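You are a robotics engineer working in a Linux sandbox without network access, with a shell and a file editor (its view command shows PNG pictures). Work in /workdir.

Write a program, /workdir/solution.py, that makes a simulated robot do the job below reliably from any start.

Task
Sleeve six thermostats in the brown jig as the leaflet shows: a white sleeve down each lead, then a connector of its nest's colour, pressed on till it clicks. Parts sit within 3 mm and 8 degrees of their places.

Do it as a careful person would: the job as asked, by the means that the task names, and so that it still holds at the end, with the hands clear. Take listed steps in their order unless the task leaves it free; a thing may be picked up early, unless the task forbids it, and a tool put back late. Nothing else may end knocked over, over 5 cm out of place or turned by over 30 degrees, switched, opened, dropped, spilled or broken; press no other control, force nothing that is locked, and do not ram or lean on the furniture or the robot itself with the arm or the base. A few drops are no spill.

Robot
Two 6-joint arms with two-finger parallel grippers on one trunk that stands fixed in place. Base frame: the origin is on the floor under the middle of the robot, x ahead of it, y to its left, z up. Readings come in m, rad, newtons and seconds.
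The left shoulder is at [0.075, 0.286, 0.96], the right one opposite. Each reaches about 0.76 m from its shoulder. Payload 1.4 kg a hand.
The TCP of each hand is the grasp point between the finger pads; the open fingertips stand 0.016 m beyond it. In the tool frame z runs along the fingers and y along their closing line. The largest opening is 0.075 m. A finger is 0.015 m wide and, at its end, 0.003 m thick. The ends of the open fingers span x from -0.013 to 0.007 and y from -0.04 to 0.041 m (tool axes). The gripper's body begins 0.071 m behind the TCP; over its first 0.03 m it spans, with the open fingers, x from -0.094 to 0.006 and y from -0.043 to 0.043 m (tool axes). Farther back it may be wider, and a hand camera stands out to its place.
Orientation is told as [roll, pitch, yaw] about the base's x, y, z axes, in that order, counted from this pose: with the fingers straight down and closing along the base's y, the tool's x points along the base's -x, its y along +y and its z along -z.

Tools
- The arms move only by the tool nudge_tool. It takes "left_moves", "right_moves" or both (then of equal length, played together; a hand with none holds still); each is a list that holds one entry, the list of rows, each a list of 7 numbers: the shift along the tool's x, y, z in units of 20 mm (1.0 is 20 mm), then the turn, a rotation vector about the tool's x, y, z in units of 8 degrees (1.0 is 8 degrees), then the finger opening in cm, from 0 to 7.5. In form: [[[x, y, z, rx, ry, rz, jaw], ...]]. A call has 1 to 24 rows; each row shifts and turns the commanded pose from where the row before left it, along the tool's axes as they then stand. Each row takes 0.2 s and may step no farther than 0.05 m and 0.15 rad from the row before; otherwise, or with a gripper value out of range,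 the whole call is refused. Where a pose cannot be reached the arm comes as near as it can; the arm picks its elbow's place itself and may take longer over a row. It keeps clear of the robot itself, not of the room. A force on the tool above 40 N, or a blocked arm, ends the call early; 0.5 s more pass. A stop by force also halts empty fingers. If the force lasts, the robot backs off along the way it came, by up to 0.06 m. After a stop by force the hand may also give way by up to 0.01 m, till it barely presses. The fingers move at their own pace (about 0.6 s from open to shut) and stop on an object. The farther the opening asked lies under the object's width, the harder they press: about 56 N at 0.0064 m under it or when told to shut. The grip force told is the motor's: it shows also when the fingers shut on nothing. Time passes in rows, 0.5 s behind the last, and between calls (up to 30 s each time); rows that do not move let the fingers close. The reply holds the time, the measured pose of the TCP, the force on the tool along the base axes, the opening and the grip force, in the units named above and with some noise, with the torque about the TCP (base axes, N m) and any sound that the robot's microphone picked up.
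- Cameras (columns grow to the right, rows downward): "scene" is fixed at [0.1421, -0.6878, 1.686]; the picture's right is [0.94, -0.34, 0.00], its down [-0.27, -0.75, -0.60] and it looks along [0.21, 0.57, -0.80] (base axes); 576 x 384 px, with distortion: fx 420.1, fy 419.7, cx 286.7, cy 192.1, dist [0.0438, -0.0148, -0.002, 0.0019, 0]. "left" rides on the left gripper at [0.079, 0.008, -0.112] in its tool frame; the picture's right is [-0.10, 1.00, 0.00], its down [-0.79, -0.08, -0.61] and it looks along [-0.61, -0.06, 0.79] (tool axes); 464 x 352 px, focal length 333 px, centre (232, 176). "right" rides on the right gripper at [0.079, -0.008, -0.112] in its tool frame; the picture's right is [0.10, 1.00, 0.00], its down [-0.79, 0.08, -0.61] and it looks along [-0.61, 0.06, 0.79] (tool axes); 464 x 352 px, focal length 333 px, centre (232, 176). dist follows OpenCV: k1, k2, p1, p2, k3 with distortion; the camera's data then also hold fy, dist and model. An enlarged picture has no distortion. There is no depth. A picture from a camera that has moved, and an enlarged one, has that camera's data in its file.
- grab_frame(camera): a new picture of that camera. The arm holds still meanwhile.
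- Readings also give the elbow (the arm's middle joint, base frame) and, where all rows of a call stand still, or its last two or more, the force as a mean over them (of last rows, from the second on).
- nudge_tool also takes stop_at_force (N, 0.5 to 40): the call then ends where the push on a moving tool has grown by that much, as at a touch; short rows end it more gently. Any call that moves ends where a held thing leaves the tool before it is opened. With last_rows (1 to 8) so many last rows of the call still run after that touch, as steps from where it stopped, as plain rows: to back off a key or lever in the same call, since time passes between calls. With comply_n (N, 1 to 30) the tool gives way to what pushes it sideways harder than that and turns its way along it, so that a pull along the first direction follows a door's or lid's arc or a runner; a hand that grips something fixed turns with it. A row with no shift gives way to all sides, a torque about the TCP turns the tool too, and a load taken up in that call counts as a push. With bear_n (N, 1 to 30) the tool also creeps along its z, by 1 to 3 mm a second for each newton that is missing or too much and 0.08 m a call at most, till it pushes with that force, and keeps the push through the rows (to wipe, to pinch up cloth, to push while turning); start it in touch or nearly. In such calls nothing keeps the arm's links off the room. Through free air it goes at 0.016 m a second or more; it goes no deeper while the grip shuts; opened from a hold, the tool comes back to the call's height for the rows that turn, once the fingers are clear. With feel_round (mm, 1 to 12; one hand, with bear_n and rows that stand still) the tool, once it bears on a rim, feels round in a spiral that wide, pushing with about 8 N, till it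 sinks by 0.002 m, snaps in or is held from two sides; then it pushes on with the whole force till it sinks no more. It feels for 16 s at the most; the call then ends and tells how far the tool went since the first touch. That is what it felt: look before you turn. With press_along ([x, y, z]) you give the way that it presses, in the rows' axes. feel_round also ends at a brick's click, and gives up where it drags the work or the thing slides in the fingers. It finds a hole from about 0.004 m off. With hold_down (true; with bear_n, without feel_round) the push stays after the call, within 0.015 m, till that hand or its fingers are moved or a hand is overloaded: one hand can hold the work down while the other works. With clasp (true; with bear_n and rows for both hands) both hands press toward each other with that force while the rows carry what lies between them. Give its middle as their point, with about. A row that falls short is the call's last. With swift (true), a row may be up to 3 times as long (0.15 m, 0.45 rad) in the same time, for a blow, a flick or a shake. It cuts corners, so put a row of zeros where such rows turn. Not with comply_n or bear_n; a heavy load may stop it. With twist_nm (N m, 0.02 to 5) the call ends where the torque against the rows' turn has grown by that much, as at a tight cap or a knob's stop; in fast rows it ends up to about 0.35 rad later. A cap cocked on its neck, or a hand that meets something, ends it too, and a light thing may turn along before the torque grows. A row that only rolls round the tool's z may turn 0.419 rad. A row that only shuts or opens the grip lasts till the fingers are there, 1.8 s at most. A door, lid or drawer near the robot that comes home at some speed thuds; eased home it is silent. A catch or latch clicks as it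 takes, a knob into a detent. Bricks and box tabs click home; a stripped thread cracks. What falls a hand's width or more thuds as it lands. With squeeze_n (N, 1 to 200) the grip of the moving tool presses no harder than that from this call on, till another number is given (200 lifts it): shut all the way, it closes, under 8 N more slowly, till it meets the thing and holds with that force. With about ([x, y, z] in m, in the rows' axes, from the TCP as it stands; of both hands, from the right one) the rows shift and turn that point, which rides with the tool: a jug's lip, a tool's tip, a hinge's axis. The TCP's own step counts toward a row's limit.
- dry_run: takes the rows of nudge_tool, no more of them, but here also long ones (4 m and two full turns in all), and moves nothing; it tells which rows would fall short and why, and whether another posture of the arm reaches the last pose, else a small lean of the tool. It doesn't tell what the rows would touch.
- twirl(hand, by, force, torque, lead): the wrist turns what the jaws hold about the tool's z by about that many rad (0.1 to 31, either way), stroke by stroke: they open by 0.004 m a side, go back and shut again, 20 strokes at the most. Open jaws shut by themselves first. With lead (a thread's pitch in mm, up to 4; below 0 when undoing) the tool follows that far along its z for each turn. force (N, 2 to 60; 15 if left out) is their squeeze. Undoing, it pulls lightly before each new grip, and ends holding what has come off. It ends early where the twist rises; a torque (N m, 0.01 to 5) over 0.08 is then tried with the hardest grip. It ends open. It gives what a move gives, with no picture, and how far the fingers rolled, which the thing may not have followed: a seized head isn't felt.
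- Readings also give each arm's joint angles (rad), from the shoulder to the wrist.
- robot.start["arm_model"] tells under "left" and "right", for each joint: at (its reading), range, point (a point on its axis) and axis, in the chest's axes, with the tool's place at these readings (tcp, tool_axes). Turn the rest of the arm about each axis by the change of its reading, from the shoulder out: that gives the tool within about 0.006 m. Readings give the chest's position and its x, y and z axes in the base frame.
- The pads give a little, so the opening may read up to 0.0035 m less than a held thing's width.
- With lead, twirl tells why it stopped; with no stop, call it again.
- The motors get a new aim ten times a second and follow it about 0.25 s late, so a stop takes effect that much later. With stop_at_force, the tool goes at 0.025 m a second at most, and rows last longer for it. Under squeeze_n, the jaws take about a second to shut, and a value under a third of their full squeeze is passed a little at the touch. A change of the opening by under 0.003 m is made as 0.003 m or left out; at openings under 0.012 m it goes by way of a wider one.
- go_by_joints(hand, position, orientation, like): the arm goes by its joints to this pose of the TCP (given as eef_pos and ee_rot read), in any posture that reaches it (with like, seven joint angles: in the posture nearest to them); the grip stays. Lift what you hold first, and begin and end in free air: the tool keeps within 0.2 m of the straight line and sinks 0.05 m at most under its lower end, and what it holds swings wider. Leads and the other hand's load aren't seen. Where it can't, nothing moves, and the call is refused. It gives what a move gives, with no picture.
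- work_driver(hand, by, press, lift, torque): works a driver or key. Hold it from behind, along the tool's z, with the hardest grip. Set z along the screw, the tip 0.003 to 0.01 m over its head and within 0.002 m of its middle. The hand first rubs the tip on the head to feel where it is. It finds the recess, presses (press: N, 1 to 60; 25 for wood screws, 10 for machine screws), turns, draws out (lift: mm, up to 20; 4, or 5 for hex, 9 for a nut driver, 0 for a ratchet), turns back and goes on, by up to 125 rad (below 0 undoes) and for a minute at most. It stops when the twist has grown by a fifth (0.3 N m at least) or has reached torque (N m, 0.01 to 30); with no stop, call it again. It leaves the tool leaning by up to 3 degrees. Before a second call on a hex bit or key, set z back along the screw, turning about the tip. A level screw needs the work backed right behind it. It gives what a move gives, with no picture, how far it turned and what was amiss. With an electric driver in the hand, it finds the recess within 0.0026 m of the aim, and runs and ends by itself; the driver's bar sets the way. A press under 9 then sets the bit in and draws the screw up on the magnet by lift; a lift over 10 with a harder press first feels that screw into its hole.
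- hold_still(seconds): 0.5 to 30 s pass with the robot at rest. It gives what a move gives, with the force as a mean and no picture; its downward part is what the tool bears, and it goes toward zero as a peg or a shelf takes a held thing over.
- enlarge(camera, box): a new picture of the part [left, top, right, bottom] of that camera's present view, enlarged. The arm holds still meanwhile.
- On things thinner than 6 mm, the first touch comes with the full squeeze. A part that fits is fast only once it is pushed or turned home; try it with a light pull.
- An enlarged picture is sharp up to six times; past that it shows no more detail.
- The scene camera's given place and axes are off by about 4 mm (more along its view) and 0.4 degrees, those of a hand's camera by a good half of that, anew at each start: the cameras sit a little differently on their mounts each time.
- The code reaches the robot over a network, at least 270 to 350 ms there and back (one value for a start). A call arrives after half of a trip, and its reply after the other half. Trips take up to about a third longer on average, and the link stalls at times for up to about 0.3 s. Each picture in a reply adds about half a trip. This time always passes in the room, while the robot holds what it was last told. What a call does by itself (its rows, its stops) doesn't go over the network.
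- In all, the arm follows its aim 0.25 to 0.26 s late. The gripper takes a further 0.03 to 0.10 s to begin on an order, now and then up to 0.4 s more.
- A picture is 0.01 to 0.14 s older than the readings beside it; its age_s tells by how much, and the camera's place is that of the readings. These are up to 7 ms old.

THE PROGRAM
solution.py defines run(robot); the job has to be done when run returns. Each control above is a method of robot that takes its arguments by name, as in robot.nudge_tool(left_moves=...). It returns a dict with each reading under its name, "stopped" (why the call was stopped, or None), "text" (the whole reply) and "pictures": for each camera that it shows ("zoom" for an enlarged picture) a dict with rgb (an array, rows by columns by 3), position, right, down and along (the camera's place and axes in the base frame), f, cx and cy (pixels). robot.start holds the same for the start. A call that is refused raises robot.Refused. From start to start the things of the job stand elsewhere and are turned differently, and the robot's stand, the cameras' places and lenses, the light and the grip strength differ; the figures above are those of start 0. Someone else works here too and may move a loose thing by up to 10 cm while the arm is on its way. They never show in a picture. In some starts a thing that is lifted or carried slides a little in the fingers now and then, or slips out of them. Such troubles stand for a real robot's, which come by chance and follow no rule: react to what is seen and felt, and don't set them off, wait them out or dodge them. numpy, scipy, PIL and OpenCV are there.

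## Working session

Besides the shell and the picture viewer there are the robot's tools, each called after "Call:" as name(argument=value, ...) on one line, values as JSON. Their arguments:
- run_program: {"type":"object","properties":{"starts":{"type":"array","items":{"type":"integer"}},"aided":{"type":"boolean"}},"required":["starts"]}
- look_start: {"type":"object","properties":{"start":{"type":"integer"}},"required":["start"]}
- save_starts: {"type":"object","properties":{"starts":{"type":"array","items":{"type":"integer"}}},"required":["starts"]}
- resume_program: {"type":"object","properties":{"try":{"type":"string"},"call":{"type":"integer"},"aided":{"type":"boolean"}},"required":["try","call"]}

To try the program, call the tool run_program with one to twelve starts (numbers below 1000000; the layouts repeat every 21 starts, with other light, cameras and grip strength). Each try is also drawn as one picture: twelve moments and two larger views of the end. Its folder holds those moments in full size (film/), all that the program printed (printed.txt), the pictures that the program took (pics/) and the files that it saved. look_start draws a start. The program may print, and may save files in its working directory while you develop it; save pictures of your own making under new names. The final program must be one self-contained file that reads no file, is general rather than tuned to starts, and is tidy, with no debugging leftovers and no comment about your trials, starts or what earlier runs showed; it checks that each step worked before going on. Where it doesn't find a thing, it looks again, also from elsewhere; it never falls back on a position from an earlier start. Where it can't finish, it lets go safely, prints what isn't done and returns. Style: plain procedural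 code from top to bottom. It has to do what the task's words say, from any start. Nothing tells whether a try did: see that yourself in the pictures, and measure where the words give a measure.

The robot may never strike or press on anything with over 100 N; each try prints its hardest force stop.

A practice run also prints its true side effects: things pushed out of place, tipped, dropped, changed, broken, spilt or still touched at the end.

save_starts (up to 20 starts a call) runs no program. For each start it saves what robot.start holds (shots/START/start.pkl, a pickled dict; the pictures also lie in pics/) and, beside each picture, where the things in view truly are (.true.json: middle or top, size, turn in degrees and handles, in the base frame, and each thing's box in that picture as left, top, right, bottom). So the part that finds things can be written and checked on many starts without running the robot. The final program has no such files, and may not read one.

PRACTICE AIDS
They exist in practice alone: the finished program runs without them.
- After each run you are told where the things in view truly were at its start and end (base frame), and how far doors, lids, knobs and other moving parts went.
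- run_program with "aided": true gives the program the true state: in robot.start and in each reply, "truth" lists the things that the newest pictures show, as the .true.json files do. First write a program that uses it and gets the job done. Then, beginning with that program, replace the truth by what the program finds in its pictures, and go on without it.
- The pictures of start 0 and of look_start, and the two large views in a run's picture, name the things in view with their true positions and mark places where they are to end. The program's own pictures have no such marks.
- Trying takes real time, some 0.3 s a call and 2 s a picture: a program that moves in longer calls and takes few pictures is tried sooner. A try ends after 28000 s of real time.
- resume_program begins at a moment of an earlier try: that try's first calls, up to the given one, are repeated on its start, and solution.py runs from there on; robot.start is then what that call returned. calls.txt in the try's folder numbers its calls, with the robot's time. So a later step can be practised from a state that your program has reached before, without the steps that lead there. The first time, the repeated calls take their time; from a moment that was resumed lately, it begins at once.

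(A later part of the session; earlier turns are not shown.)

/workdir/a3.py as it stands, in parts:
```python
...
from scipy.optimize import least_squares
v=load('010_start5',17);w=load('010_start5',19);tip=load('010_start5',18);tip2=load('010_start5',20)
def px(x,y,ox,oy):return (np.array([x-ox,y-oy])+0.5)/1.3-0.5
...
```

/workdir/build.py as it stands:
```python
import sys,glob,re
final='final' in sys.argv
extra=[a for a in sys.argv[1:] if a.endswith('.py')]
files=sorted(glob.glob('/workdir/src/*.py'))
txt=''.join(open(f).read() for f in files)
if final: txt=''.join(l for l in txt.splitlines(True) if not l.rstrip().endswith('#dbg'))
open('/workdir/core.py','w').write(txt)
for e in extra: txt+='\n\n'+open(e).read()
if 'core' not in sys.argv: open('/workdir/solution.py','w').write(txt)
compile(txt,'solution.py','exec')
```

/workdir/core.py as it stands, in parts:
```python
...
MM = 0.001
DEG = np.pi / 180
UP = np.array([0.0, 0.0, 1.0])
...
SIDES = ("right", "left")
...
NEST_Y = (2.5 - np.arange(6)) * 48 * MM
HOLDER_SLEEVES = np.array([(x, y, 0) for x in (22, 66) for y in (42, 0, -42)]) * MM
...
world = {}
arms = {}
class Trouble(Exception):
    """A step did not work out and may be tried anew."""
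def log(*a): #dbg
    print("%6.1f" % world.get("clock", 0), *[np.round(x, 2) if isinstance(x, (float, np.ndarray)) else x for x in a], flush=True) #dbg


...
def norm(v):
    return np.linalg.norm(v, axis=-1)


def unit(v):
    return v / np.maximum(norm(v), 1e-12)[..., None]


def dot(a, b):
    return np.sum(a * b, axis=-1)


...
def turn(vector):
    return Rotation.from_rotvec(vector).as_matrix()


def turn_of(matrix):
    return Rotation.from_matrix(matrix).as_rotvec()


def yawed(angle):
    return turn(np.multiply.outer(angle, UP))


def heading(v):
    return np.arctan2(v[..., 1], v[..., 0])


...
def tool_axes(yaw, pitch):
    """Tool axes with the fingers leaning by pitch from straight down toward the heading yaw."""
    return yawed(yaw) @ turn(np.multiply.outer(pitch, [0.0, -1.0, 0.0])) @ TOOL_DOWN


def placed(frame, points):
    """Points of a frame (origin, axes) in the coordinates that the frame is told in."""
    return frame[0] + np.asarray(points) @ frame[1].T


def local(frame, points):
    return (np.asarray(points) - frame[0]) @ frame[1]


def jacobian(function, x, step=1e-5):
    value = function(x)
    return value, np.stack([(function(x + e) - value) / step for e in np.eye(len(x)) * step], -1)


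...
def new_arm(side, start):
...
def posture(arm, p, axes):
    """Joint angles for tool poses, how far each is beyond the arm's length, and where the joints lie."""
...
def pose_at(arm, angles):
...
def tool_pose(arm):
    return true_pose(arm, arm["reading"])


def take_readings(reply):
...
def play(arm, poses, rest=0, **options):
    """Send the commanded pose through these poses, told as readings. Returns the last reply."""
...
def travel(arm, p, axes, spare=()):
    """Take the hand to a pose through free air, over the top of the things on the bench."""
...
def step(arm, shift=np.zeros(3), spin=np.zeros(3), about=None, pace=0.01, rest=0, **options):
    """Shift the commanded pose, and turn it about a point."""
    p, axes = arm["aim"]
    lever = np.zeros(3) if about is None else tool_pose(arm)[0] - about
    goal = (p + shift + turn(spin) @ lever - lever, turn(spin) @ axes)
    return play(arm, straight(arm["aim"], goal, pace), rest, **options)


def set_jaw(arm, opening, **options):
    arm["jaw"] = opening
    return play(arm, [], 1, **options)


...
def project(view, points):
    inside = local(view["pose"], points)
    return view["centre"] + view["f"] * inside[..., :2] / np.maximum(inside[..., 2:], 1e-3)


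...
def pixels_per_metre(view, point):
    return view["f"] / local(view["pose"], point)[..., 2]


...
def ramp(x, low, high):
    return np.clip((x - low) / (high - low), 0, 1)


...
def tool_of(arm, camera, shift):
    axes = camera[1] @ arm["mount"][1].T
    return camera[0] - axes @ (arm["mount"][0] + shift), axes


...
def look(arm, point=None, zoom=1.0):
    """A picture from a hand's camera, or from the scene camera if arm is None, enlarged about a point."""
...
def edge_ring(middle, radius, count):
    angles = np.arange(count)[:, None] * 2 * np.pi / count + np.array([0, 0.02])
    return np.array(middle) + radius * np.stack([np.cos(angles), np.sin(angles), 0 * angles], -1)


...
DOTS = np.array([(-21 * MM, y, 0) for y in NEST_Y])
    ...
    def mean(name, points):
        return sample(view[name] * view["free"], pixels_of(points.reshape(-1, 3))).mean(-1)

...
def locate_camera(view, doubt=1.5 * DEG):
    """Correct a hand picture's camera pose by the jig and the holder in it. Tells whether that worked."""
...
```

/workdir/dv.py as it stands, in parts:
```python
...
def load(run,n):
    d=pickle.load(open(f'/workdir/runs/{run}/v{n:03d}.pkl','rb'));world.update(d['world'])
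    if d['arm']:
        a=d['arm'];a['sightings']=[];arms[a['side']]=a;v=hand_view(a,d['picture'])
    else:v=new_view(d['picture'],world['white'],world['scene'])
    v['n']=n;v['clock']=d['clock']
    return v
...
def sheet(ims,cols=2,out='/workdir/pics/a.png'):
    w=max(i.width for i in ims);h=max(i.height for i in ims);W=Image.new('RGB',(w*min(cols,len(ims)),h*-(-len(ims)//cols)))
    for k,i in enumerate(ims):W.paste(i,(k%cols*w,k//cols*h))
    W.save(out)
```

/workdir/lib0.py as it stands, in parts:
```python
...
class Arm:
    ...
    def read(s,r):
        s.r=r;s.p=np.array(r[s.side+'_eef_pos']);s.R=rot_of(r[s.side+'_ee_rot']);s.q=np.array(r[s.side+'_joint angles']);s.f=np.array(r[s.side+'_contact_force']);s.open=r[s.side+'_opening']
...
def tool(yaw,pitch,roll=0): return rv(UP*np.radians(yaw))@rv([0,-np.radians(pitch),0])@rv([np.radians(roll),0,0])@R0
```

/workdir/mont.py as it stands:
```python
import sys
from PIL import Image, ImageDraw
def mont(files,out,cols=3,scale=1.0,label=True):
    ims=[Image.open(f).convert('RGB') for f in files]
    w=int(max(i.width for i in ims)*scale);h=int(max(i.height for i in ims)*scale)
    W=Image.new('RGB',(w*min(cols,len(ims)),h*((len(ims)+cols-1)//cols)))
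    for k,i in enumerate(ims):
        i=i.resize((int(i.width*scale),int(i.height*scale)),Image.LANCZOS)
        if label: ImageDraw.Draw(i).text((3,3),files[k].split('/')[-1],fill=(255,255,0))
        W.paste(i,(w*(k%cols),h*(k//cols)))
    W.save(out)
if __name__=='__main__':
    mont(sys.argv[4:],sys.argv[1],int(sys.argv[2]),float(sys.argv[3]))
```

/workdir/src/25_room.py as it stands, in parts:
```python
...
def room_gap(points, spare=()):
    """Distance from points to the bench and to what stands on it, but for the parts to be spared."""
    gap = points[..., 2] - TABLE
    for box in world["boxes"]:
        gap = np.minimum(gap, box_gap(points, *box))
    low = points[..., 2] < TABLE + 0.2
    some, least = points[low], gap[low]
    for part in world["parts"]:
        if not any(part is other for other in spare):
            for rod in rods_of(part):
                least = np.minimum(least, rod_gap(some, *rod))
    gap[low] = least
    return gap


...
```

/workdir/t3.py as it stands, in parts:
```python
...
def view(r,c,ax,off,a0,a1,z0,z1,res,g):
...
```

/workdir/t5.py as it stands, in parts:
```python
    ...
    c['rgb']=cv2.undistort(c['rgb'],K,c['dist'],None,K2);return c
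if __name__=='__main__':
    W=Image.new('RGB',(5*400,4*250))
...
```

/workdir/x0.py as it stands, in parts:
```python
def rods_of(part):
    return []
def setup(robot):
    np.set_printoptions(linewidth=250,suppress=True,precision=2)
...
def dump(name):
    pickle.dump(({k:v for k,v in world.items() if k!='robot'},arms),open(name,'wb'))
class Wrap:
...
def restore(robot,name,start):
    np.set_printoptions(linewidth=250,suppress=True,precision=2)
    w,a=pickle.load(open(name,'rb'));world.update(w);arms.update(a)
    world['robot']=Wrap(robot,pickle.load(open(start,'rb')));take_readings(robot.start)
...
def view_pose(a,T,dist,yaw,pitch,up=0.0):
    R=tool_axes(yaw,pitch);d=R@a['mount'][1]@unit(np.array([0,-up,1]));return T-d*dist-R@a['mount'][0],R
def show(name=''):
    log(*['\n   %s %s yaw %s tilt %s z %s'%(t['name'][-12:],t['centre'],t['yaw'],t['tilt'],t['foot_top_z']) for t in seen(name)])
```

View /workdir/pics/a.png

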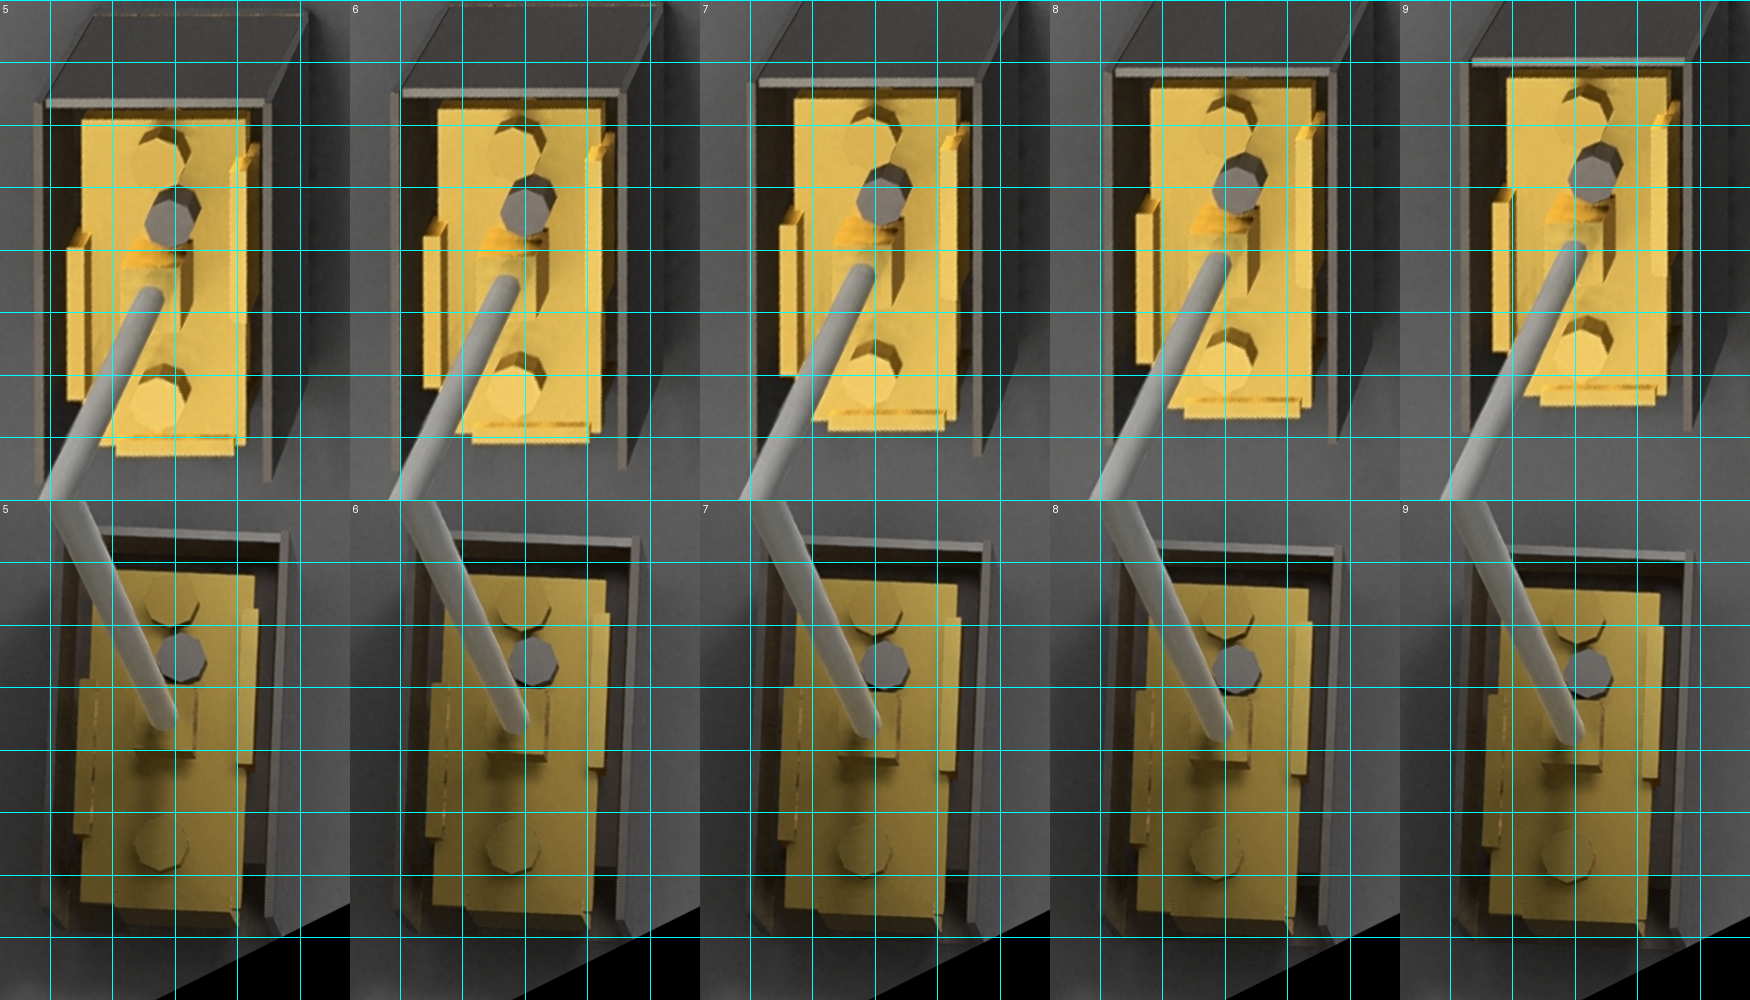

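```bash
cd /workdir && cat > e2.py <<'EOF'
def run(robot):
    restore(robot,'/workdir/runs/009_start5/state.pkl','/workdir/runs/009_start5/start.pkl')
    a=arms['right']
    for T,views in (((0.369,-0.328,0.745),((-0.3,0.45,0.17),(1.2,0.1,0.17),(0,-0.3,0.19))),((0.373,-0.223,0.745),((1.5,0.45,0.17),(-1.2,0.45,0.17),(0.1,0.4,0.17))),((0.537,-0.313,0.81),((0,0.1,0.17),(0.2,0.6,0.17)))):
      T=np.array(T)
      for yaw,pitch,d in views:
        try:travel(a,*view_pose(a,T,d+0.03,yaw,pitch,0.15))
        except Trouble as e:log(e);continue
        look(a,T,6)
EOF
python3 build.py x0.py e2.py
```

```text
(no output)
```

Call:
resume_program(try="runs/009_start5", call=29)

```text
start 5: the program ran to its end; ended at 95 s after 17 calls; force stops 0; side effects: none; picture: runs/011_start5/film.png
truly, at the start (base frame, m): stiff-lead thermostat middle [0.478, 0.196, 0.787], turned 160.0 degrees; short sleeve middle [0.537, -0.313, 0.777], turned -90.0 degrees; stiff-lead thermostat middle [0.632, 0.037, 0.787], turned 178.0 degrees; short sleeve middle [0.537, -0.355, 0.777], turned -90.0 degrees; stiff-lead thermostat middle [0.585, 0.182, 0.787], turned 124.0 degrees; short sleeve middle [0.537, -0.397, 0.777], turned -90.0 degrees; stiff-lead thermostat middle [0.432, -0.044, 0.787], turned -168.0 degrees; short sleeve middle [0.581, -0.313, 0.777], turned -90.0 degrees; stiff-lead thermostat middle [0.692, 0.234, 0.787], turned -1.0 degrees; short sleeve middle [0.581, -0.355, 0.777], turned -90.0 degrees; stiff-lead thermostat middle [0.402, 0.019, 0.787], turned -120.0 degrees; short sleeve middle [0.581, -0.397, 0.777], turned -90.0 degrees; red connector middle [0.486, -0.074, 0.753], turned -153.0 degrees; blue connector middle [0.369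, -0.328, 0.745], turned 162.0 degrees; yellow connector middle [0.508, -0.117, 0.759], turned 48.0 degrees; blue connector middle [0.503, -0.274, 0.745], turned 178.0 degrees
truly, at the end (base frame, m): stiff-lead thermostat middle [0.478, 0.196, 0.787], turned 160.0 degrees; short sleeve middle [0.537, -0.313, 0.777], turned -90.0 degrees; stiff-lead thermostat middle [0.632, 0.037, 0.787], turned 178.0 degrees; short sleeve middle [0.537, -0.355, 0.777], turned -90.0 degrees; stiff-lead thermostat middle [0.585, 0.182, 0.787], turned 124.0 degrees; short sleeve middle [0.537, -0.397, 0.777], turned -90.0 degrees; stiff-lead thermostat middle [0.432, -0.044, 0.787], turned -168.0 degrees; short sleeve middle [0.581, -0.313, 0.777], turned -90.0 degrees; stiff-lead thermostat middle [0.692, 0.234, 0.787], turned -1.0 degrees; short sleeve middle [0.581, -0.355, 0.777], turned -90.0 degrees; stiff-lead thermostat middle [0.402, 0.019, 0.787], turned -120.0 degrees; short sleeve middle [0.581, -0.397, 0.777], turned -90.0 degrees; red connector middle [0.486, -0.074, 0.753], turned -153.0 degrees; blue connector middle [0.369, -0.328, 0.745], turned 162.0 degrees; yellow connector middle [0.508, -0.117, 0.759], turned 48.0 degrees; blue connector middle [0.503, -0.274, 0.745], turned 178.0 degrees
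```

```bash
cd /workdir && python3 mont.py pics/a.png 4 1 $(ls runs/011_start5/pics/*zoom.png | tail -8); ls runs/011_start5/*.pkl
```

```text
runs/011_start5/v013.pkl
runs/011_start5/v014.pkl
runs/011_start5/v015.pkl
runs/011_start5/v016.pkl
runs/011_start5/v017.pkl
runs/011_start5/v018.pkl
runs/011_start5/v019.pkl
runs/011_start5/v020.pkl
```

View /workdir/pics/a.png

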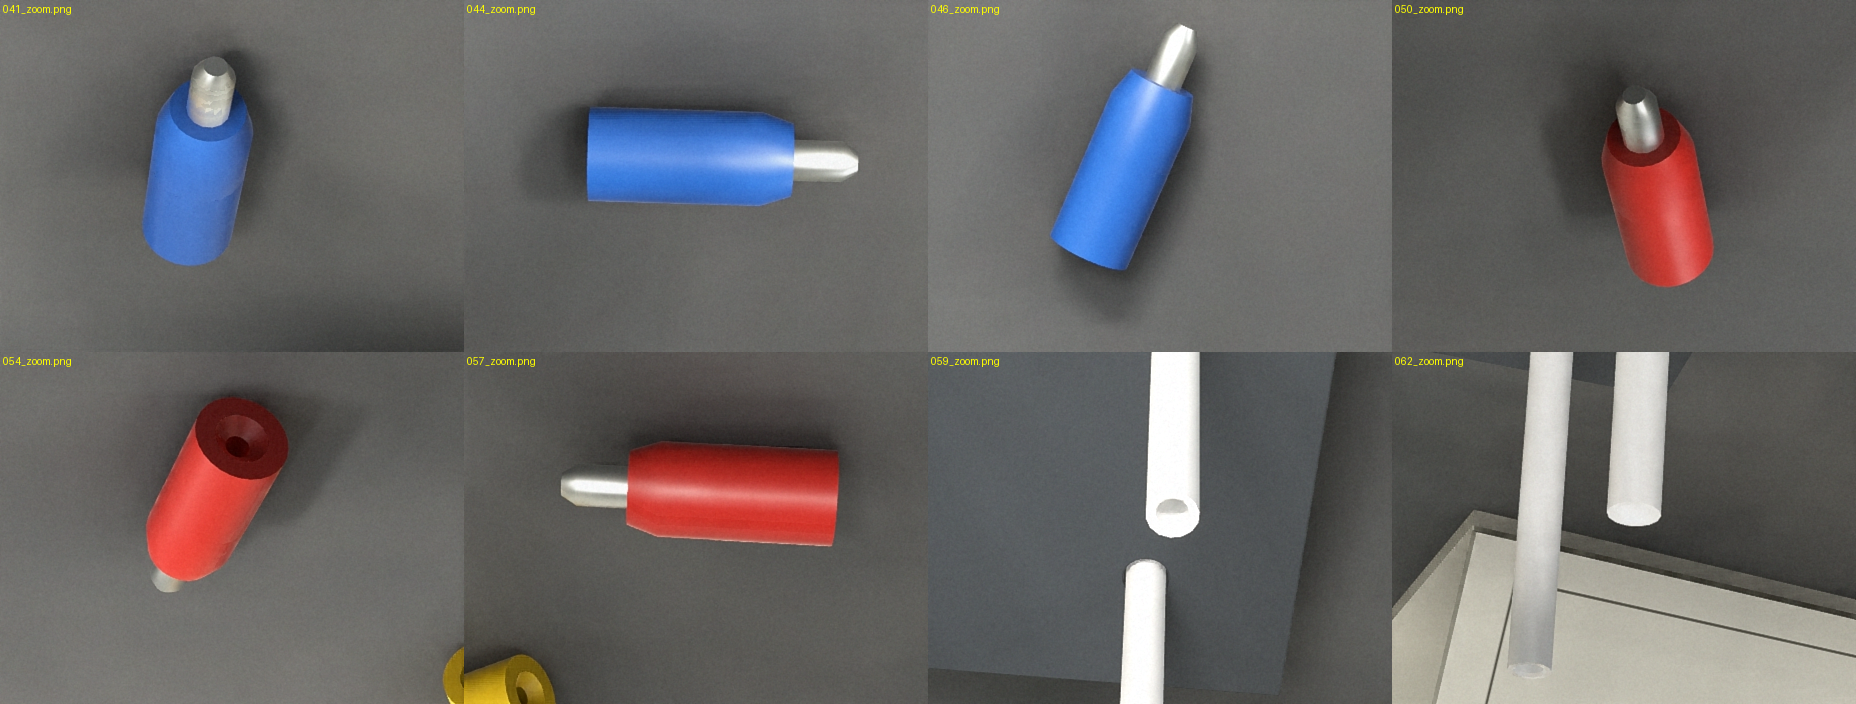

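```bash
cd /workdir && cat > src/60_parts.py <<'EOF'


# ---------------------------------------------------------------- the parts in pictures

def block(x, y, z):
    return np.array([(a, b, c) for a in x for b in y for c in z]) * MM


def spindle(profile, x=0, y=0):
    """Points round a turned shape, given as pairs of height and radius in mm."""
    return np.vstack([edge_ring((x, y, z), radius, 16)[:, 0] for z, radius in profile]) * MM


# A thermostat's frame lies amid its foot, x toward the grey screw. A connector's or a sleeve's lies in its lower
# end, z along it. Shapes are convex solids in drawing order: points, whether they have the part's colour, and
# for those that can hide the rest, the side from which they do.
LEAD_TOP, LEAD_RADIUS = 94 * MM, 1.2 * MM
SLEEVE_LENGTH, SLEEVE_RADIUS = 66 * MM, 2.5 * MM
CONNECTOR_LENGTH, CONNECTOR_RADIUS = 26 * MM, 4.5 * MM
SHAPES = dict(
    thermostat=[(block((-13, 13), (-6.5, 6.5), (5.5, 7)), 1, None),
                (block((-8, 4), (6.3, 7.6), (5, 8)), 1, None),
                (block((-2, 10), (-7.6, -6.3), (5, 8)), 1, None),
                (block((-14, -13), (-4.7, 4.7), (2, 7)), 1, None),
                (spindle([(7, 2), (8.5, 2)], 6, -1), 0, None),
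                (spindle([(10, 1.2), (94, 1.2)]), 0, None),
                (block((-15, 15), (8.3, 9), (0, 9)), 0, (0, 1, 0)),
                (block((-15, 15), (-9, -8.3), (0, 9)), 0, (0, -1, 0)),
                (block((14.3, 15), (-9, 9), (0, 9)), 0, (1, 0, 0))],
    connector=[(spindle([(0, 4.5), (17, 4.5), (20, 3.5)]), 1, None),
               (spindle([(20, 2), (24.5, 2), (26, 1.1)]), 0, (0, 0, 1))])
MIDDLES = dict(thermostat=7 * MM * UP, connector=10 * MM * UP, sleeve=33 * MM * UP)


def middle_of(part):
    return placed(part["frame"], MIDDLES[part["kind"]])


def moved_frame(frame, x, about):
    spin = turn(x[3:])
    return about + x[:3] + spin @ (frame[0] - about), spin @ frame[1]


def hull_distance(pixels, spots):
    """How far spots lie outside the convex hull of pixels."""
    hull = pixels[cv2.convexHull(pixels.astype(np.float32), returnPoints=False)[:, 0]]
    along = np.roll(hull, -1, 0) - hull
    real = norm(along) > 1e-3
    normals = unit(along[real]) @ np.array([[0.0, -1.0], [1.0, 0.0]])
    return (spots @ normals.T - dot(hull[real], normals)).max(-1, initial=-1e3)


def paint(patch, kind, frame):
    image = np.zeros(patch["image"].shape)
    eye = local(frame, patch["pose"][0])
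    for points, coloured, side in SHAPES[kind]:
        if side is None or dot(eye - points[0], np.array(side)) > 0:
            cover = np.clip(0.5 - hull_distance(project(patch, placed(frame, points)), patch["spots"]), 0, 1)
            image += cover * (coloured - image)
    return image


def colour_strength(view, colour):
    warm, cold = view["warm"], view["cold"]
    return {"red": warm + cold - 0.15, "blue": cold - warm, "yellow": -cold - 1.2 * warm}[colour]


def off_dots(view, colour):
    """Weights that leave out the fingers, and the jig's dots of this colour."""
    weights = view["free"].copy()
    for middle, name in zip(DOTS, world["colours"]):
        rim = placed(world["jig"], edge_ring(middle, 8.5 * MM, 20)[:, 0])
        if name == colour and local(view["pose"], rim)[:, 2].min() > 0.02:
            cv2.fillConvexPoly(weights, np.clip(project(view, rim), -9999, 9999).round().astype(np.int32), 0.0)
    return weights


def cut_patch(view, part, margin):
    """The part's surroundings in a picture, scaled down, as the share that each pixel has of the part's colour."""
    corners = project(view, placed(part["frame"], SHAPES[part["kind"]][0][0]))
    scale = pixels_per_metre(view, middle_of(part))
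    shrink = max(1, int(round(scale / 2600)))
    low = np.clip(corners.min(0) - margin * scale, 0, None).astype(int)
    high = np.minimum(corners.max(0) + margin * scale, view["rgb"].shape[1::-1]).astype(int)
    size = (high - low) // shrink
    if size.min() < 6:
        return None

    def shrunk(image):
        image = image[low[1]:low[1] + size[1] * shrink, low[0]:low[0] + size[0] * shrink]
        return image.reshape(size[1], shrink, size[0], shrink).mean((1, 3))

    weights = shrunk(view["free"] if part.get("held") else off_dots(view, part["colour"]))
    strength = colour_strength(view, part["colour"])
    inside = shrunk(strength)[(shrunk(view[part["colour"]]) > 0.5) & (weights > 0.5)]
    if len(inside) < 8:
        return None
    level = np.median(inside)
    return dict(pose=view["pose"], f=view["f"] / shrink, centre=(view["centre"] - low + 0.5) / shrink - 0.5,
                image=shrunk(ramp(strength, 0.25 * level, 0.6 * level)), weights=weights, level=level,
                scale=scale / shrink, spots=np.moveaxis(np.indices(size[::-1])[::-1], 0, -1).astype(float))


def fit_part(views, part, spread, reach=3 * MM):
    """The part's frame that best explains the pictures, and how well it does (0 to 1).

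    spread tells how far it may be off along and about the three axes; with 0 it stays as it is in that respect.
    """
    patches = [cut_patch(view, part, reach + 4 * MM) for view in views]
    if any(patch is None for patch in patches):
        return part["frame"], 0.0
    spread = np.array(spread, float)
    ways, about = np.diag(spread)[spread > 0], middle_of(part)
    x = np.zeros(len(ways))

    def painted(y):
        return [paint(patch, part["kind"], moved_frame(part["frame"], y @ ways, about)) for patch in patches]

    def misfit(y):
        return np.concatenate([(band * cv2.GaussianBlur((image - patch["image"]) * patch["weights"], (0, 0),
                                                        max(blur * patch["scale"], 0.6))).ravel()
                               for image, patch, band in zip(painted(y), patches, bands)])

    for blur in np.geomspace(reach / 1.5, 0.25 * MM, 6):
        bands = [ramp(cv2.GaussianBlur(image, (0, 0), max((blur + 0.5 * MM) * patch["scale"], 1)), 0, 0.05)
                 for image, patch in zip(painted(x), patches)]
        for _ in range(2):
            miss, slopes = jacobian(misfit, x, 2e-3)
            x -= np.linalg.solve(slopes.T @ slopes + 0.5 * np.eye(len(x)), slopes.T @ miss + 0.5 * x).clip(-1, 1)
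    shares = [np.sum(np.minimum(image, patch["image"]) * patch["weights"])
              / max(np.sum(np.maximum(image, patch["image"] * band) * patch["weights"]), 0.4 * image.sum(), 1)
              for image, patch, band in zip(painted(x), patches, bands)]
    return moved_frame(part["frame"], x @ ways, about), min(shares)
EOF
cat > a4.py <<'EOF'
exec(open('dv.py').read())
def overlay(v,part,s=4):
    p=cut_patch(v,part,5*MM);m=paint(p,part['kind'],part['frame'])
    im=np.stack([p['image'],m,p['image']*0.5+m*0.5],-1)*255*(0.4+0.6*p['weights'][...,None])
    return Image.fromarray(im.astype(np.uint8)).resize((im.shape[1]*s,im.shape[0]*s),Image.NEAREST)
if __name__=='__main__':
  ims=[]
  for run,n,pos,yaw in (('010_start5',17,(0.632,0.037),178),('010_start5',19,(0.402,0.019),-120),('010_start5',20,(0.432,-0.044),-168)):
    v=load(run,n)
    for flip in (0,180):
        part=dict(kind='thermostat',colour='yellow',frame=(np.r_[pos,0.74],yawed((yaw+flip)*DEG)))
        t=time.time()
        part['frame'],q=fit_part([v],part,[0.005,0.005,0,0,0,0.2],6*MM)
        part['frame'],q=fit_part([v],part,[0.002,0.002,0.003,0,0,0.05],1*MM)
        print(n,flip,q,part['frame'][0]*1000,heading(part['frame'][1][:,0])/DEG,time.time()-t)
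        ims.append(overlay(v,part))
  for n,pos,yaw,c in ((13,(0.369,-0.328),162,'blue'),(14,(0.369,-0.328),162,'blue'),(15,(0.369,-0.328),162,'blue'),(16,(0.373,-0.223),-81,'red'),(17,(0.373,-0.223),-81,'red'),(18,(0.373,-0.223),-81,'red')):
    v=load('011_start5',n)
    for flip in (180,0):
        R=yawed((yaw+flip)*DEG)@turn(np.array([0,np.pi/2,0]))
        part=dict(kind='connector',colour=c,frame=(np.r_[pos,0.7445]-R[:,2]*0.013,R))
        part['frame'],q=fit_part([v],part,[0.005,0.005,0,0,0,0.2],6*MM)
        part['frame'],q=fit_part([v],part,[0.002,0.002,0.003,0,0,0.05],1*MM)
        print(n,flip,q,(part['frame'][0]+0.013*part['frame'][1][:,2])*1000,heading(part['frame'][1][:,2])/DEG)
    ims.append(overlay(v,part))
  sheet(ims,4)
EOF
python3 build.py core; python3 a4.py
```

```text
17 0 0.8809424282748829 [627.84  38.04 742.47] 177.86547043883326 0.7017402648925781
17 180 0.7568656555156223 [636.65  34.38 735.41] -3.6625081635725163 0.6431872844696045
19 0 0.8963094384065473 [396.74  18.74 732.22] -119.57689844151625 0.6396024227142334
19 180 0.7885515394020477 [397.06  20.23 734.33] 59.72937304921999 0.7501428127288818
20 0 0.9282423460731202 [427.35 -44.48 736.9 ] -168.05753540413028 0.25439977645874023
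20 180 0.8137909702758894 [427.78 -46.44 733.85] 11.686757787993326 0.25502943992614746
13 180 0.85517768966315 [ 373.35 -333.93  744.13] -18.145020713160267
13 0 0.9768499656535625 [ 362.18 -330.41  746.13] 161.42328017450606
14 180 0.9219249706746078 [ 371.12 -332.38  745.91] -18.211693272092592
14 0 0.951975646579021 [ 365.17 -330.62  746.17] 162.05385127072708
15 180 0.9211714146238809 [ 371.5  -333.19  744.64] -18.08893668909288
15 0 0.9620419726912142 [ 365.   -331.21  745.94] 161.87834351711783
16 180 0.8566538430675961 [ 367.56 -212.63  743.58] 98.71734498243657
16 0 0.9717214850250202 [ 368.94 -224.15  745.59] -80.66942910685063
17 180 0.8823360653274953 [ 366.53 -212.14  746.21] 97.8475709199618
17 0 0.9863615252625045 [ 368.34 -221.84  745.08] -81.50960415807847
18 180 0.9138505001484782 [ 367.49 -217.59  744.07] 99.58308421431776
18 0 0.9460566009030907 [ 368.46 -223.71  744.08] -81.15874479702998
```

View /workdir/pics/a.png

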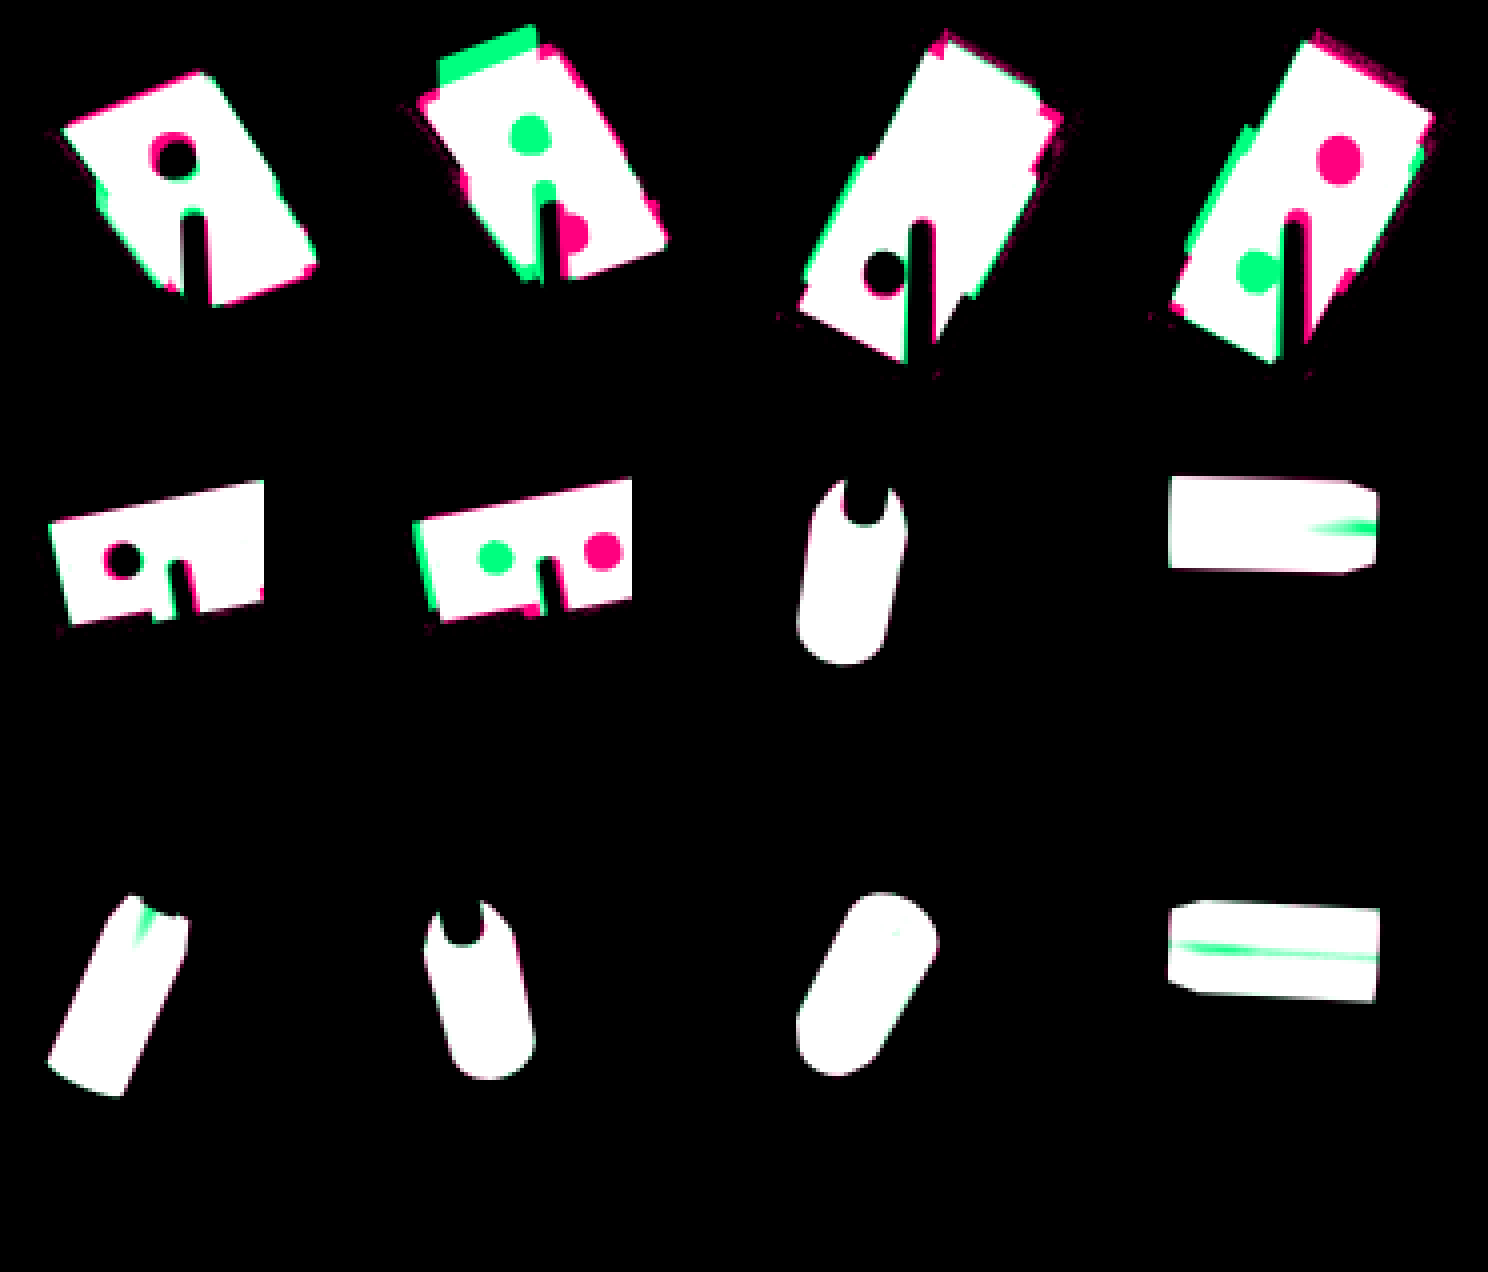

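```bash
cd /workdir && cat > src/70_handle.py <<'EOF'


# ---------------------------------------------------------------- handling

RODS = dict(thermostat=[((0, 0, 9), (0, 0, 93), 1.3), ((-11, 4.5, 4.5), (11, 4.5, 4.5), 4.5), ((-11, -4.5, 4.5), (11, -4.5, 4.5), 4.5)],
            sleeve=[((0, 0, 2), (0, 0, 64), 2.5)],
            connector=[((0, 0, 3.5), (0, 0, 16), 4.5), ((0, 0, 16), (0, 0, 24), 2.2)])


def rods_of(part):
    return [(*placed(part["frame"], np.array([a, b]) * MM), radius * MM) for a, b, radius in RODS[part["kind"]]]


def grip_of(tool, frame):
    """A part's frame as the tool has it."""
    return local(tool, frame[0]), tool[1].T @ frame[1]


def tool_for(frame, grip):
    axes = frame[1] @ np.swapaxes(grip[1], -1, -2)
    return frame[0] - dot(axes, grip[0][..., None, :]), axes


def carried(tool, grip):
    return placed(tool, grip[0]), tool[1] @ grip[1]


def note_grip(arm, part, tool):
    part["held"], part["grip"] = True, grip_of(tool, part["frame"])
    arm["load"] = np.array([(*point, radius) for a, b, radius in rods_of(dict(part, frame=part["grip"]))
                            for point in np.linspace(a, b, int(norm(b - a) / (4 * MM)) + 2)])


def settle(arm, p, axes, within=0.3 * MM, about=None, tries=6):
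    """Bring the hand exactly to a nearby pose, against the friction of the joints."""
    about = p if about is None else about
    for _ in range(tries):
        here = tool_pose(arm)
        spin = turn_of(axes @ here[1].T)
        point = placed(here, local((p, axes), about))
        log("   settle", (about - point) / MM, spin / DEG) #dbg
        if norm(about - point) < within and norm(spin) < 0.5 * DEG:
            return True
        if step(arm, about - point, spin * (norm(spin) > 0.3 * DEG), point)["stopped"]:
            raise Trouble("the %s hand met something" % arm["side"])
    return False
EOF
python3 - <<'EOF'
p='/workdir/src/25_room.py';s=open(p).read()
s=s.replace('if not any(part is other for other in spare):','if not part.get("held") and not any(part is other for other in spare):')
open(p,'w').write(s)
p='/workdir/x0.py';s=open(p).read()
s=s.replace('''def rods_of(part):
    return []
''','')
s+='''
def parts5():
    o=np.array([-0.0045,-0.001,0]);P=[]
    for x,y,yaw in ((0.478,0.196,160),(0.632,0.037,178),(0.585,0.182,124),(0.432,-0.044,-168),(0.692,0.234,-1),(0.402,0.019,-120)):
        P.append(dict(kind='thermostat',colour='yellow',frame=(np.array([x,y,0.74])+o,yawed(yaw*DEG))))
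    for h in HOLDER_SLEEVES:P.append(dict(kind='sleeve',frame=(placed(world['holder'],h-16*MM*UP),np.eye(3))))
    for c,p,yaw in (('red',(0.486,-0.074,0.753),-153),('blue',(0.369,-0.328,0.745),162),('yellow',(0.508,-0.117,0.759),48),('blue',(0.503,-0.274,0.745),178),('red',(0.373,-0.223,0.745),-81),('yellow',(0.423,-0.244,0.745),-45)):
        R=yawed(yaw*DEG)@turn(np.array([0,np.pi/2,0]));P.append(dict(kind='connector',colour=c,frame=(np.array(p)+o-0.013*R[:,2],R)))
    world['parts']=P;return P
def say(r,a):
    log(r['stopped'],'tcp',tool_pose(a)[0]*1000,'F',a['force'],'open',a['opening']*1000,r[a['side']+'_gripper_force'],[l for l in r['text'].splitlines() if not l.startswith(('left_','right_','chest','clock','truth'))])
'''
open(p,'w').write(s)
EOF
cat > e2.py <<'EOF'
def run(robot):
    restore(robot,'/workdir/runs/009_start5/state.pkl','/workdir/runs/009_start5/start.pkl')
    P=parts5();a=arms['left'];t=P[5]
    R=tool_axes(-55*DEG,22*DEG);a['jaw']=0.02
    g=t['frame'][0]+0.032*UP
    travel(a,g-0.06*R[:,2],R)
    v=look(a,middle_of(t),3);t['frame'],q=fit_part([v],t,[0.005,0.005,0,0,0,0.2],5*MM);log(t['frame'][0]*1000,q)
    g=t['frame'][0]+0.032*UP
    travel(a,g,R);settle(a,g,R)
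    v=look(a,middle_of(t),3);t['frame'],q=fit_part([v],t,[0.005,0.005,0,0,0,0.2],3*MM);log(t['frame'][0]*1000,q)
    g=t['frame'][0]+0.032*UP;settle(a,g,R)
    say(set_jaw(a,0),a)
    v=look(a,middle_of(t),3);t['frame'],q=fit_part([v],t,[0.005,0.005,0,0,0,0.2],3*MM);log(t['frame'][0]*1000,heading(t['frame'][1][:,0])/DEG,q)
    note_grip(a,t,tool_pose(a))
    step(a,0.03*UP)
    t['frame']=carried(tool_pose(a),t['grip']);log(t['frame'][0]*1000)
    v=look(a,middle_of(t),3);t['frame'],q=fit_part([v],t,[0.005,0.005,0,0,0,0.2],3*MM);log(t['frame'][0]*1000,heading(t['frame'][1][:,0])/DEG,q)
    nest=(placed(world['jig'],(0,NEST_Y[0],0.005)),world['jig'][1]@yawed(-90*DEG))
    G=tool_for(nest,t['grip'])
    travel(a,G[0]+0.01*UP,G[1])
    v=look(a);log(locate_camera(v),v['fit'])
    settle(a,*G,about=nest[0])
    v=look(a,nest[0],1.6);log(locate_camera(v),v['fit'])
    t['frame']=carried(tool_of(a,v['pose'],a['shift']),t['grip']);log('by located cam',(t['frame'][0]-nest[0])*1000,(carried(tool_pose(a),t['grip'])[0]-nest[0])*1000)
    t['frame'],q=fit_part([v],t,[0.005,0.005,0,0,0,0.2],3*MM);log((t['frame'][0]-nest[0])*1000,heading(t['frame'][1][:,0])/DEG,q)
    show('thermo')
    dump('state.pkl')
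    r=world['robot'].hold_still(seconds=0.5)
    for k in range(6):
        r=step(a,-2*MM*UP);say(r,a)
    look(a,nest[0],3)
EOF
python3 build.py x0.py e2.py
```

```text
(no output)
```

Call:
resume_program(try="runs/009_start5", call=29, aided=true)

```text
start 5: the program ran to its end; ended at 99 s after 35 calls; force stops 0; side effects: sl stat5 is still touched; picture: runs/012_start5/film.png
truly, at the start (base frame, m): stiff-lead thermostat middle [0.478, 0.196, 0.787], turned 160.0 degrees; short sleeve middle [0.537, -0.313, 0.777], turned -90.0 degrees; stiff-lead thermostat middle [0.632, 0.037, 0.787], turned 178.0 degrees; short sleeve middle [0.537, -0.355, 0.777], turned -90.0 degrees; stiff-lead thermostat middle [0.585, 0.182, 0.787], turned 124.0 degrees; short sleeve middle [0.537, -0.397, 0.777], turned -90.0 degrees; stiff-lead thermostat middle [0.432, -0.044, 0.787], turned -168.0 degrees; short sleeve middle [0.581, -0.313, 0.777], turned -90.0 degrees; stiff-lead thermostat middle [0.692, 0.234, 0.787], turned -1.0 degrees; short sleeve middle [0.581, -0.355, 0.777], turned -90.0 degrees; stiff-lead thermostat middle [0.402, 0.019, 0.787], turned -120.0 degrees; short sleeve middle [0.581, -0.397, 0.777], turned -90.0 degrees; red connector middle [0.486, -0.074, 0.753], turned -153.0 degrees; blue connector middle [0.369, -0.328, 0.745], turned 162.0 degrees; yellow connector middle [0.508, -0.117, 0.759], turned 48.0 degrees; blue connector middle [0.503, -0.274, 0.745], turned 178.0 degrees
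truly, at the end (base frame, m): stiff-lead thermostat middle [0.478, 0.196, 0.787], turned 160.0 degrees; stiff-lead thermostat middle [0.632, 0.037, 0.787], turned 178.0 degrees; stiff-lead thermostat middle [0.585, 0.182, 0.787], turned 124.0 degrees; short sleeve middle [0.537, -0.397, 0.777], turned -90.0 degrees; stiff-lead thermostat middle [0.432, -0.044, 0.787], turned -168.0 degrees; stiff-lead thermostat middle [0.692, 0.234, 0.787], turned -1.0 degrees; stiff-lead thermostat middle [0.485, 0.02, 0.799], turned -91.0 degrees; red connector middle [0.486, -0.074, 0.753], turned -153.0 degrees; blue connector middle [0.369, -0.328, 0.745], turned 162.0 degrees; yellow connector middle [0.508, -0.117, 0.759], turned 48.0 degrees; red connector middle [0.373, -0.223, 0.745], turned -81.0 degrees; yellow connector middle [0.423, -0.244, 0.745], turned -45.0 degrees; sleeving leaflet middle [0.802, -0.107, 0.873], turned -97.0 degrees
8    settle [ 0.33  0.53 -1.3 ] [0.09 0.19 0.12]
  69.8 [396.76  18.59 740.  ] 0.91
  69.8    settle [-0.15 -0.32 -0.9 ] [0.09 0.18 0.2 ]
  71.5    settle [ 0.04 -0.3  -0.4 ] [0.09 0.19 0.12]
  72.6    settle [-0.09 -0.29  0.09] [0.   0.12 0.11]
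  73.6    settle [ 0.04 -0.1  -0.11] [0.   0.12 0.12]
  74.9 None tcp [397.48  17.83 772.88] F [-2.6  2.3  1.1] open 0.7 58.4 ["left joints allow a turn about the tool's z of: [1.745, -2.269]"]
  74.9 [397.81  17.87 740.  ] -124.24 0.9
  77.2 [397.61  18.17 767.03]
  77.2 [396.97  18.21 767.03] -125.61 0.89
  81.8 off goal left [ 1.28  0.64 -5.15] [0.28 0.17 0.12]
  82.9 True (np.int64(207), np.int64(229), array([ 0.  ,  0.  ,  0.  , -0.  ,  0.01, -0.  ]))
  82.9    settle [ 1.63  0.65 -8.89] [ 0.15 -0.18  0.21]
  84.5    settle [-0.52  0.28 -0.68] [-0.29 -0.32 -0.06]
  85.6    settle [ 0.31 -0.97  3.32] [-0.12 -0.14 -0.01]
  86.6    settle [-1.29  0.24  1.37] [0.07 0.1  0.  ]
  87.7    settle [-0.8  -0.15 -1.02] [ 0.07  0.1  -0.08]
  88.7    settle [ 0.77 -1.03 -0.15] [ 0.02 -0.06 -0.06]
  89.8 True (np.int64(120), np.int64(130), array([ 0.,  0.,  0.,  0.,  0., -0.]))
  89.8 by located cam [-0.09  0.57 -0.06] [0.17 0.58 0.31]
  89.8 [ 0.27 -0.08 -0.06] -91.53 0.88
  89.8 
   d thermostat [0.478, 0.196, 0.787] yaw 160.0 tilt 0 z [0.74, 0.834] 
   d thermostat [0.632, 0.037, 0.787] yaw 178.0 tilt 0 z [0.74, 0.834] 
   d thermostat [0.585, 0.182, 0.787] yaw 124.0 tilt 0 z [0.74, 0.834] 
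   d thermostat [0.432, -0.044, 0.787] yaw -168.0 tilt 0 z [0.74, 0.834] 
   d thermostat [0.692, 0.234, 0.787] yaw -1.0 tilt 0 z [0.74, 0.834] 
   d thermostat [0.484, 0.02, 0.807] yaw -91.0 tilt 0 z [0.759, 0.854]
  93.0 None tcp [481.33  20.98 791.88] F [-1.5  0.7  0.3] open 1.0 58.3 ["left joints allow a turn about the tool's z of: [2.269, -1.745]"]
  94.1 None tcp [481.18  20.99 789.8 ] F [-4.   2.1  1.6] open 1.0 57.6 ["left joints allow a turn about the tool's z of: [2.269, -1.745]"]
  95.1 None tcp [481.48  20.97 788.99] F [0.5 0.1 1.4] open 1.0 57.9 ["left joints allow a turn about the tool's z of: [2.269, -1.745]"]
  96.2 None tcp [481.57  20.89 786.6 ] F [0.  0.5 3. ] open 1.0 58.0 ["left joints allow a turn about the tool's z of: [2.269, -1.745]"]
  97.2 None tcp [481.71  20.91 785.21] F [-0.3 -0.3  1.9] open 1.0 58.4 ["left joints allow a turn about the tool's z of: [2.269, -1.745]"]
  98.3 None tcp [481.23  21.13 783.71] F [-0.3  0.2  1.8] open 1.0 57.9 ["left joints allow a turn about the tool's z of: [2.269, -1.745]"]
```

```bash
cd /workdir && cat > e3.py <<'EOF'
def run(robot):
    np.set_printoptions(linewidth=250,suppress=True,precision=2)
    world.update(robot=Wrap(robot,robot.start),boxes=[],parts=[])
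    for side in SIDES: arms[side]=new_arm(side,robot.start)
    take_readings(robot.start)
    for a in arms.values():a['aim']=a['reading']
    a=arms['right'];rng=np.random.default_rng(0);D=[]
    def rec(tag):D.append((tag,world['clock'],posture(a,*a['aim'])[0],posture(a,*a['reading'])[0],np.array(world['robot'].last['right_joint angles']),a['aim'],a['reading'],a['force']))
    for P,R in ((np.array([0.48,-0.15,0.9]),tool_axes(0.3,0.5)),(np.array([0.48,0.05,0.92]),tool_axes(0.6,1.2))):
        travel(a,P,R);rec('travel')
        for k in range(3):play(a,[],2);rec('rest')
        for k in range(25):
            step(a,rng.normal(0,1,3)*rng.choice([0.3,1,2])*MM);rec('step')
            if k%3==0:play(a,[],2);rec('rest')
        for k in range(8):
            step(a,rng.normal(0,2,3)*MM);rec('step')
            q=posture(a,*a['aim'])[0];amp=np.array([0.5,0.6,1,1,0.7,0.5])*DEG
            play(a,[pose_at(a,q+amp*f) for f in (1,-0.8,0.6,-0.45,0.3,-0.2,0.1,0)]);rec('dither')
        for k in range(10):
            step(a,-1*MM*UP);rec('down')
        for k in range(10):
            step(a,1*MM*UP);rec('up')
    pickle.dump(D,open('log.pkl','wb'))
EOF
python3 build.py x0.py e3.py
```

```text
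(no output)
```

Call:
run_program(starts=[5])

```text
start 5: the program ran to its end; ended at 186 s after 148 calls; force stops 0; side effects: none; picture: runs/013_start5/film.png
truly, at the start (base frame, m): stiff-lead thermostat middle [0.478, 0.196, 0.787], turned 160.0 degrees; short sleeve middle [0.537, -0.313, 0.777], turned -90.0 degrees; stiff-lead thermostat middle [0.632, 0.037, 0.787], turned 178.0 degrees; short sleeve middle [0.537, -0.355, 0.777], turned -90.0 degrees; stiff-lead thermostat middle [0.585, 0.182, 0.787], turned 124.0 degrees; short sleeve middle [0.537, -0.397, 0.777], turned -90.0 degrees; stiff-lead thermostat middle [0.432, -0.044, 0.787], turned -168.0 degrees; short sleeve middle [0.581, -0.313, 0.777], turned -90.0 degrees; stiff-lead thermostat middle [0.692, 0.234, 0.787], turned -1.0 degrees; short sleeve middle [0.581, -0.355, 0.777], turned -90.0 degrees; stiff-lead thermostat middle [0.402, 0.019, 0.787], turned -120.0 degrees; short sleeve middle [0.581, -0.397, 0.777], turned -90.0 degrees; red connector middle [0.486, -0.074, 0.753], turned -153.0 degrees; blue connector middle [0.369, -0.328, 0.745], turned 162.0 degrees; yellow connector middle [0.508, -0.117, 0.759], turned 48.0 degrees; blue connector middle [0.503, -0.274, 0.745], turned 178.0 degrees
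truly, at the end (base frame, m): stiff-lead thermostat middle [0.478, 0.196, 0.787], turned 160.0 degrees; stiff-lead thermostat middle [0.632, 0.037, 0.787], turned 178.0 degrees; stiff-lead thermostat middle [0.585, 0.182, 0.787], turned 124.0 degrees; stiff-lead thermostat middle [0.432, -0.044, 0.787], turned -168.0 degrees; short sleeve middle [0.581, -0.313, 0.777], turned -90.0 degrees; stiff-lead thermostat middle [0.692, 0.234, 0.787], turned -1.0 degrees; short sleeve middle [0.581, -0.355, 0.777], turned -90.0 degrees; stiff-lead thermostat middle [0.402, 0.019, 0.787], turned -120.0 degrees; short sleeve middle [0.581, -0.397, 0.777], turned -90.0 degrees; red connector middle [0.486, -0.074, 0.753], turned -153.0 degrees; yellow connector middle [0.508, -0.117, 0.759], turned 48.0 degrees; sleeving leaflet middle [0.802, -0.107, 0.873], turned -97.0 degrees; ceramic spacer middle [0.455, 0.366, 0.767], turned -90.0 degrees; red stop ring middle [0.503, 0.366, 0.766], turned -90.0 degrees; adjusting spindle middle [0.551, 0.366, 0.768], turned -90.0 degrees; ceramic spacer middle [0.455, 0.41, 0.767], turned -90.0 degrees
```

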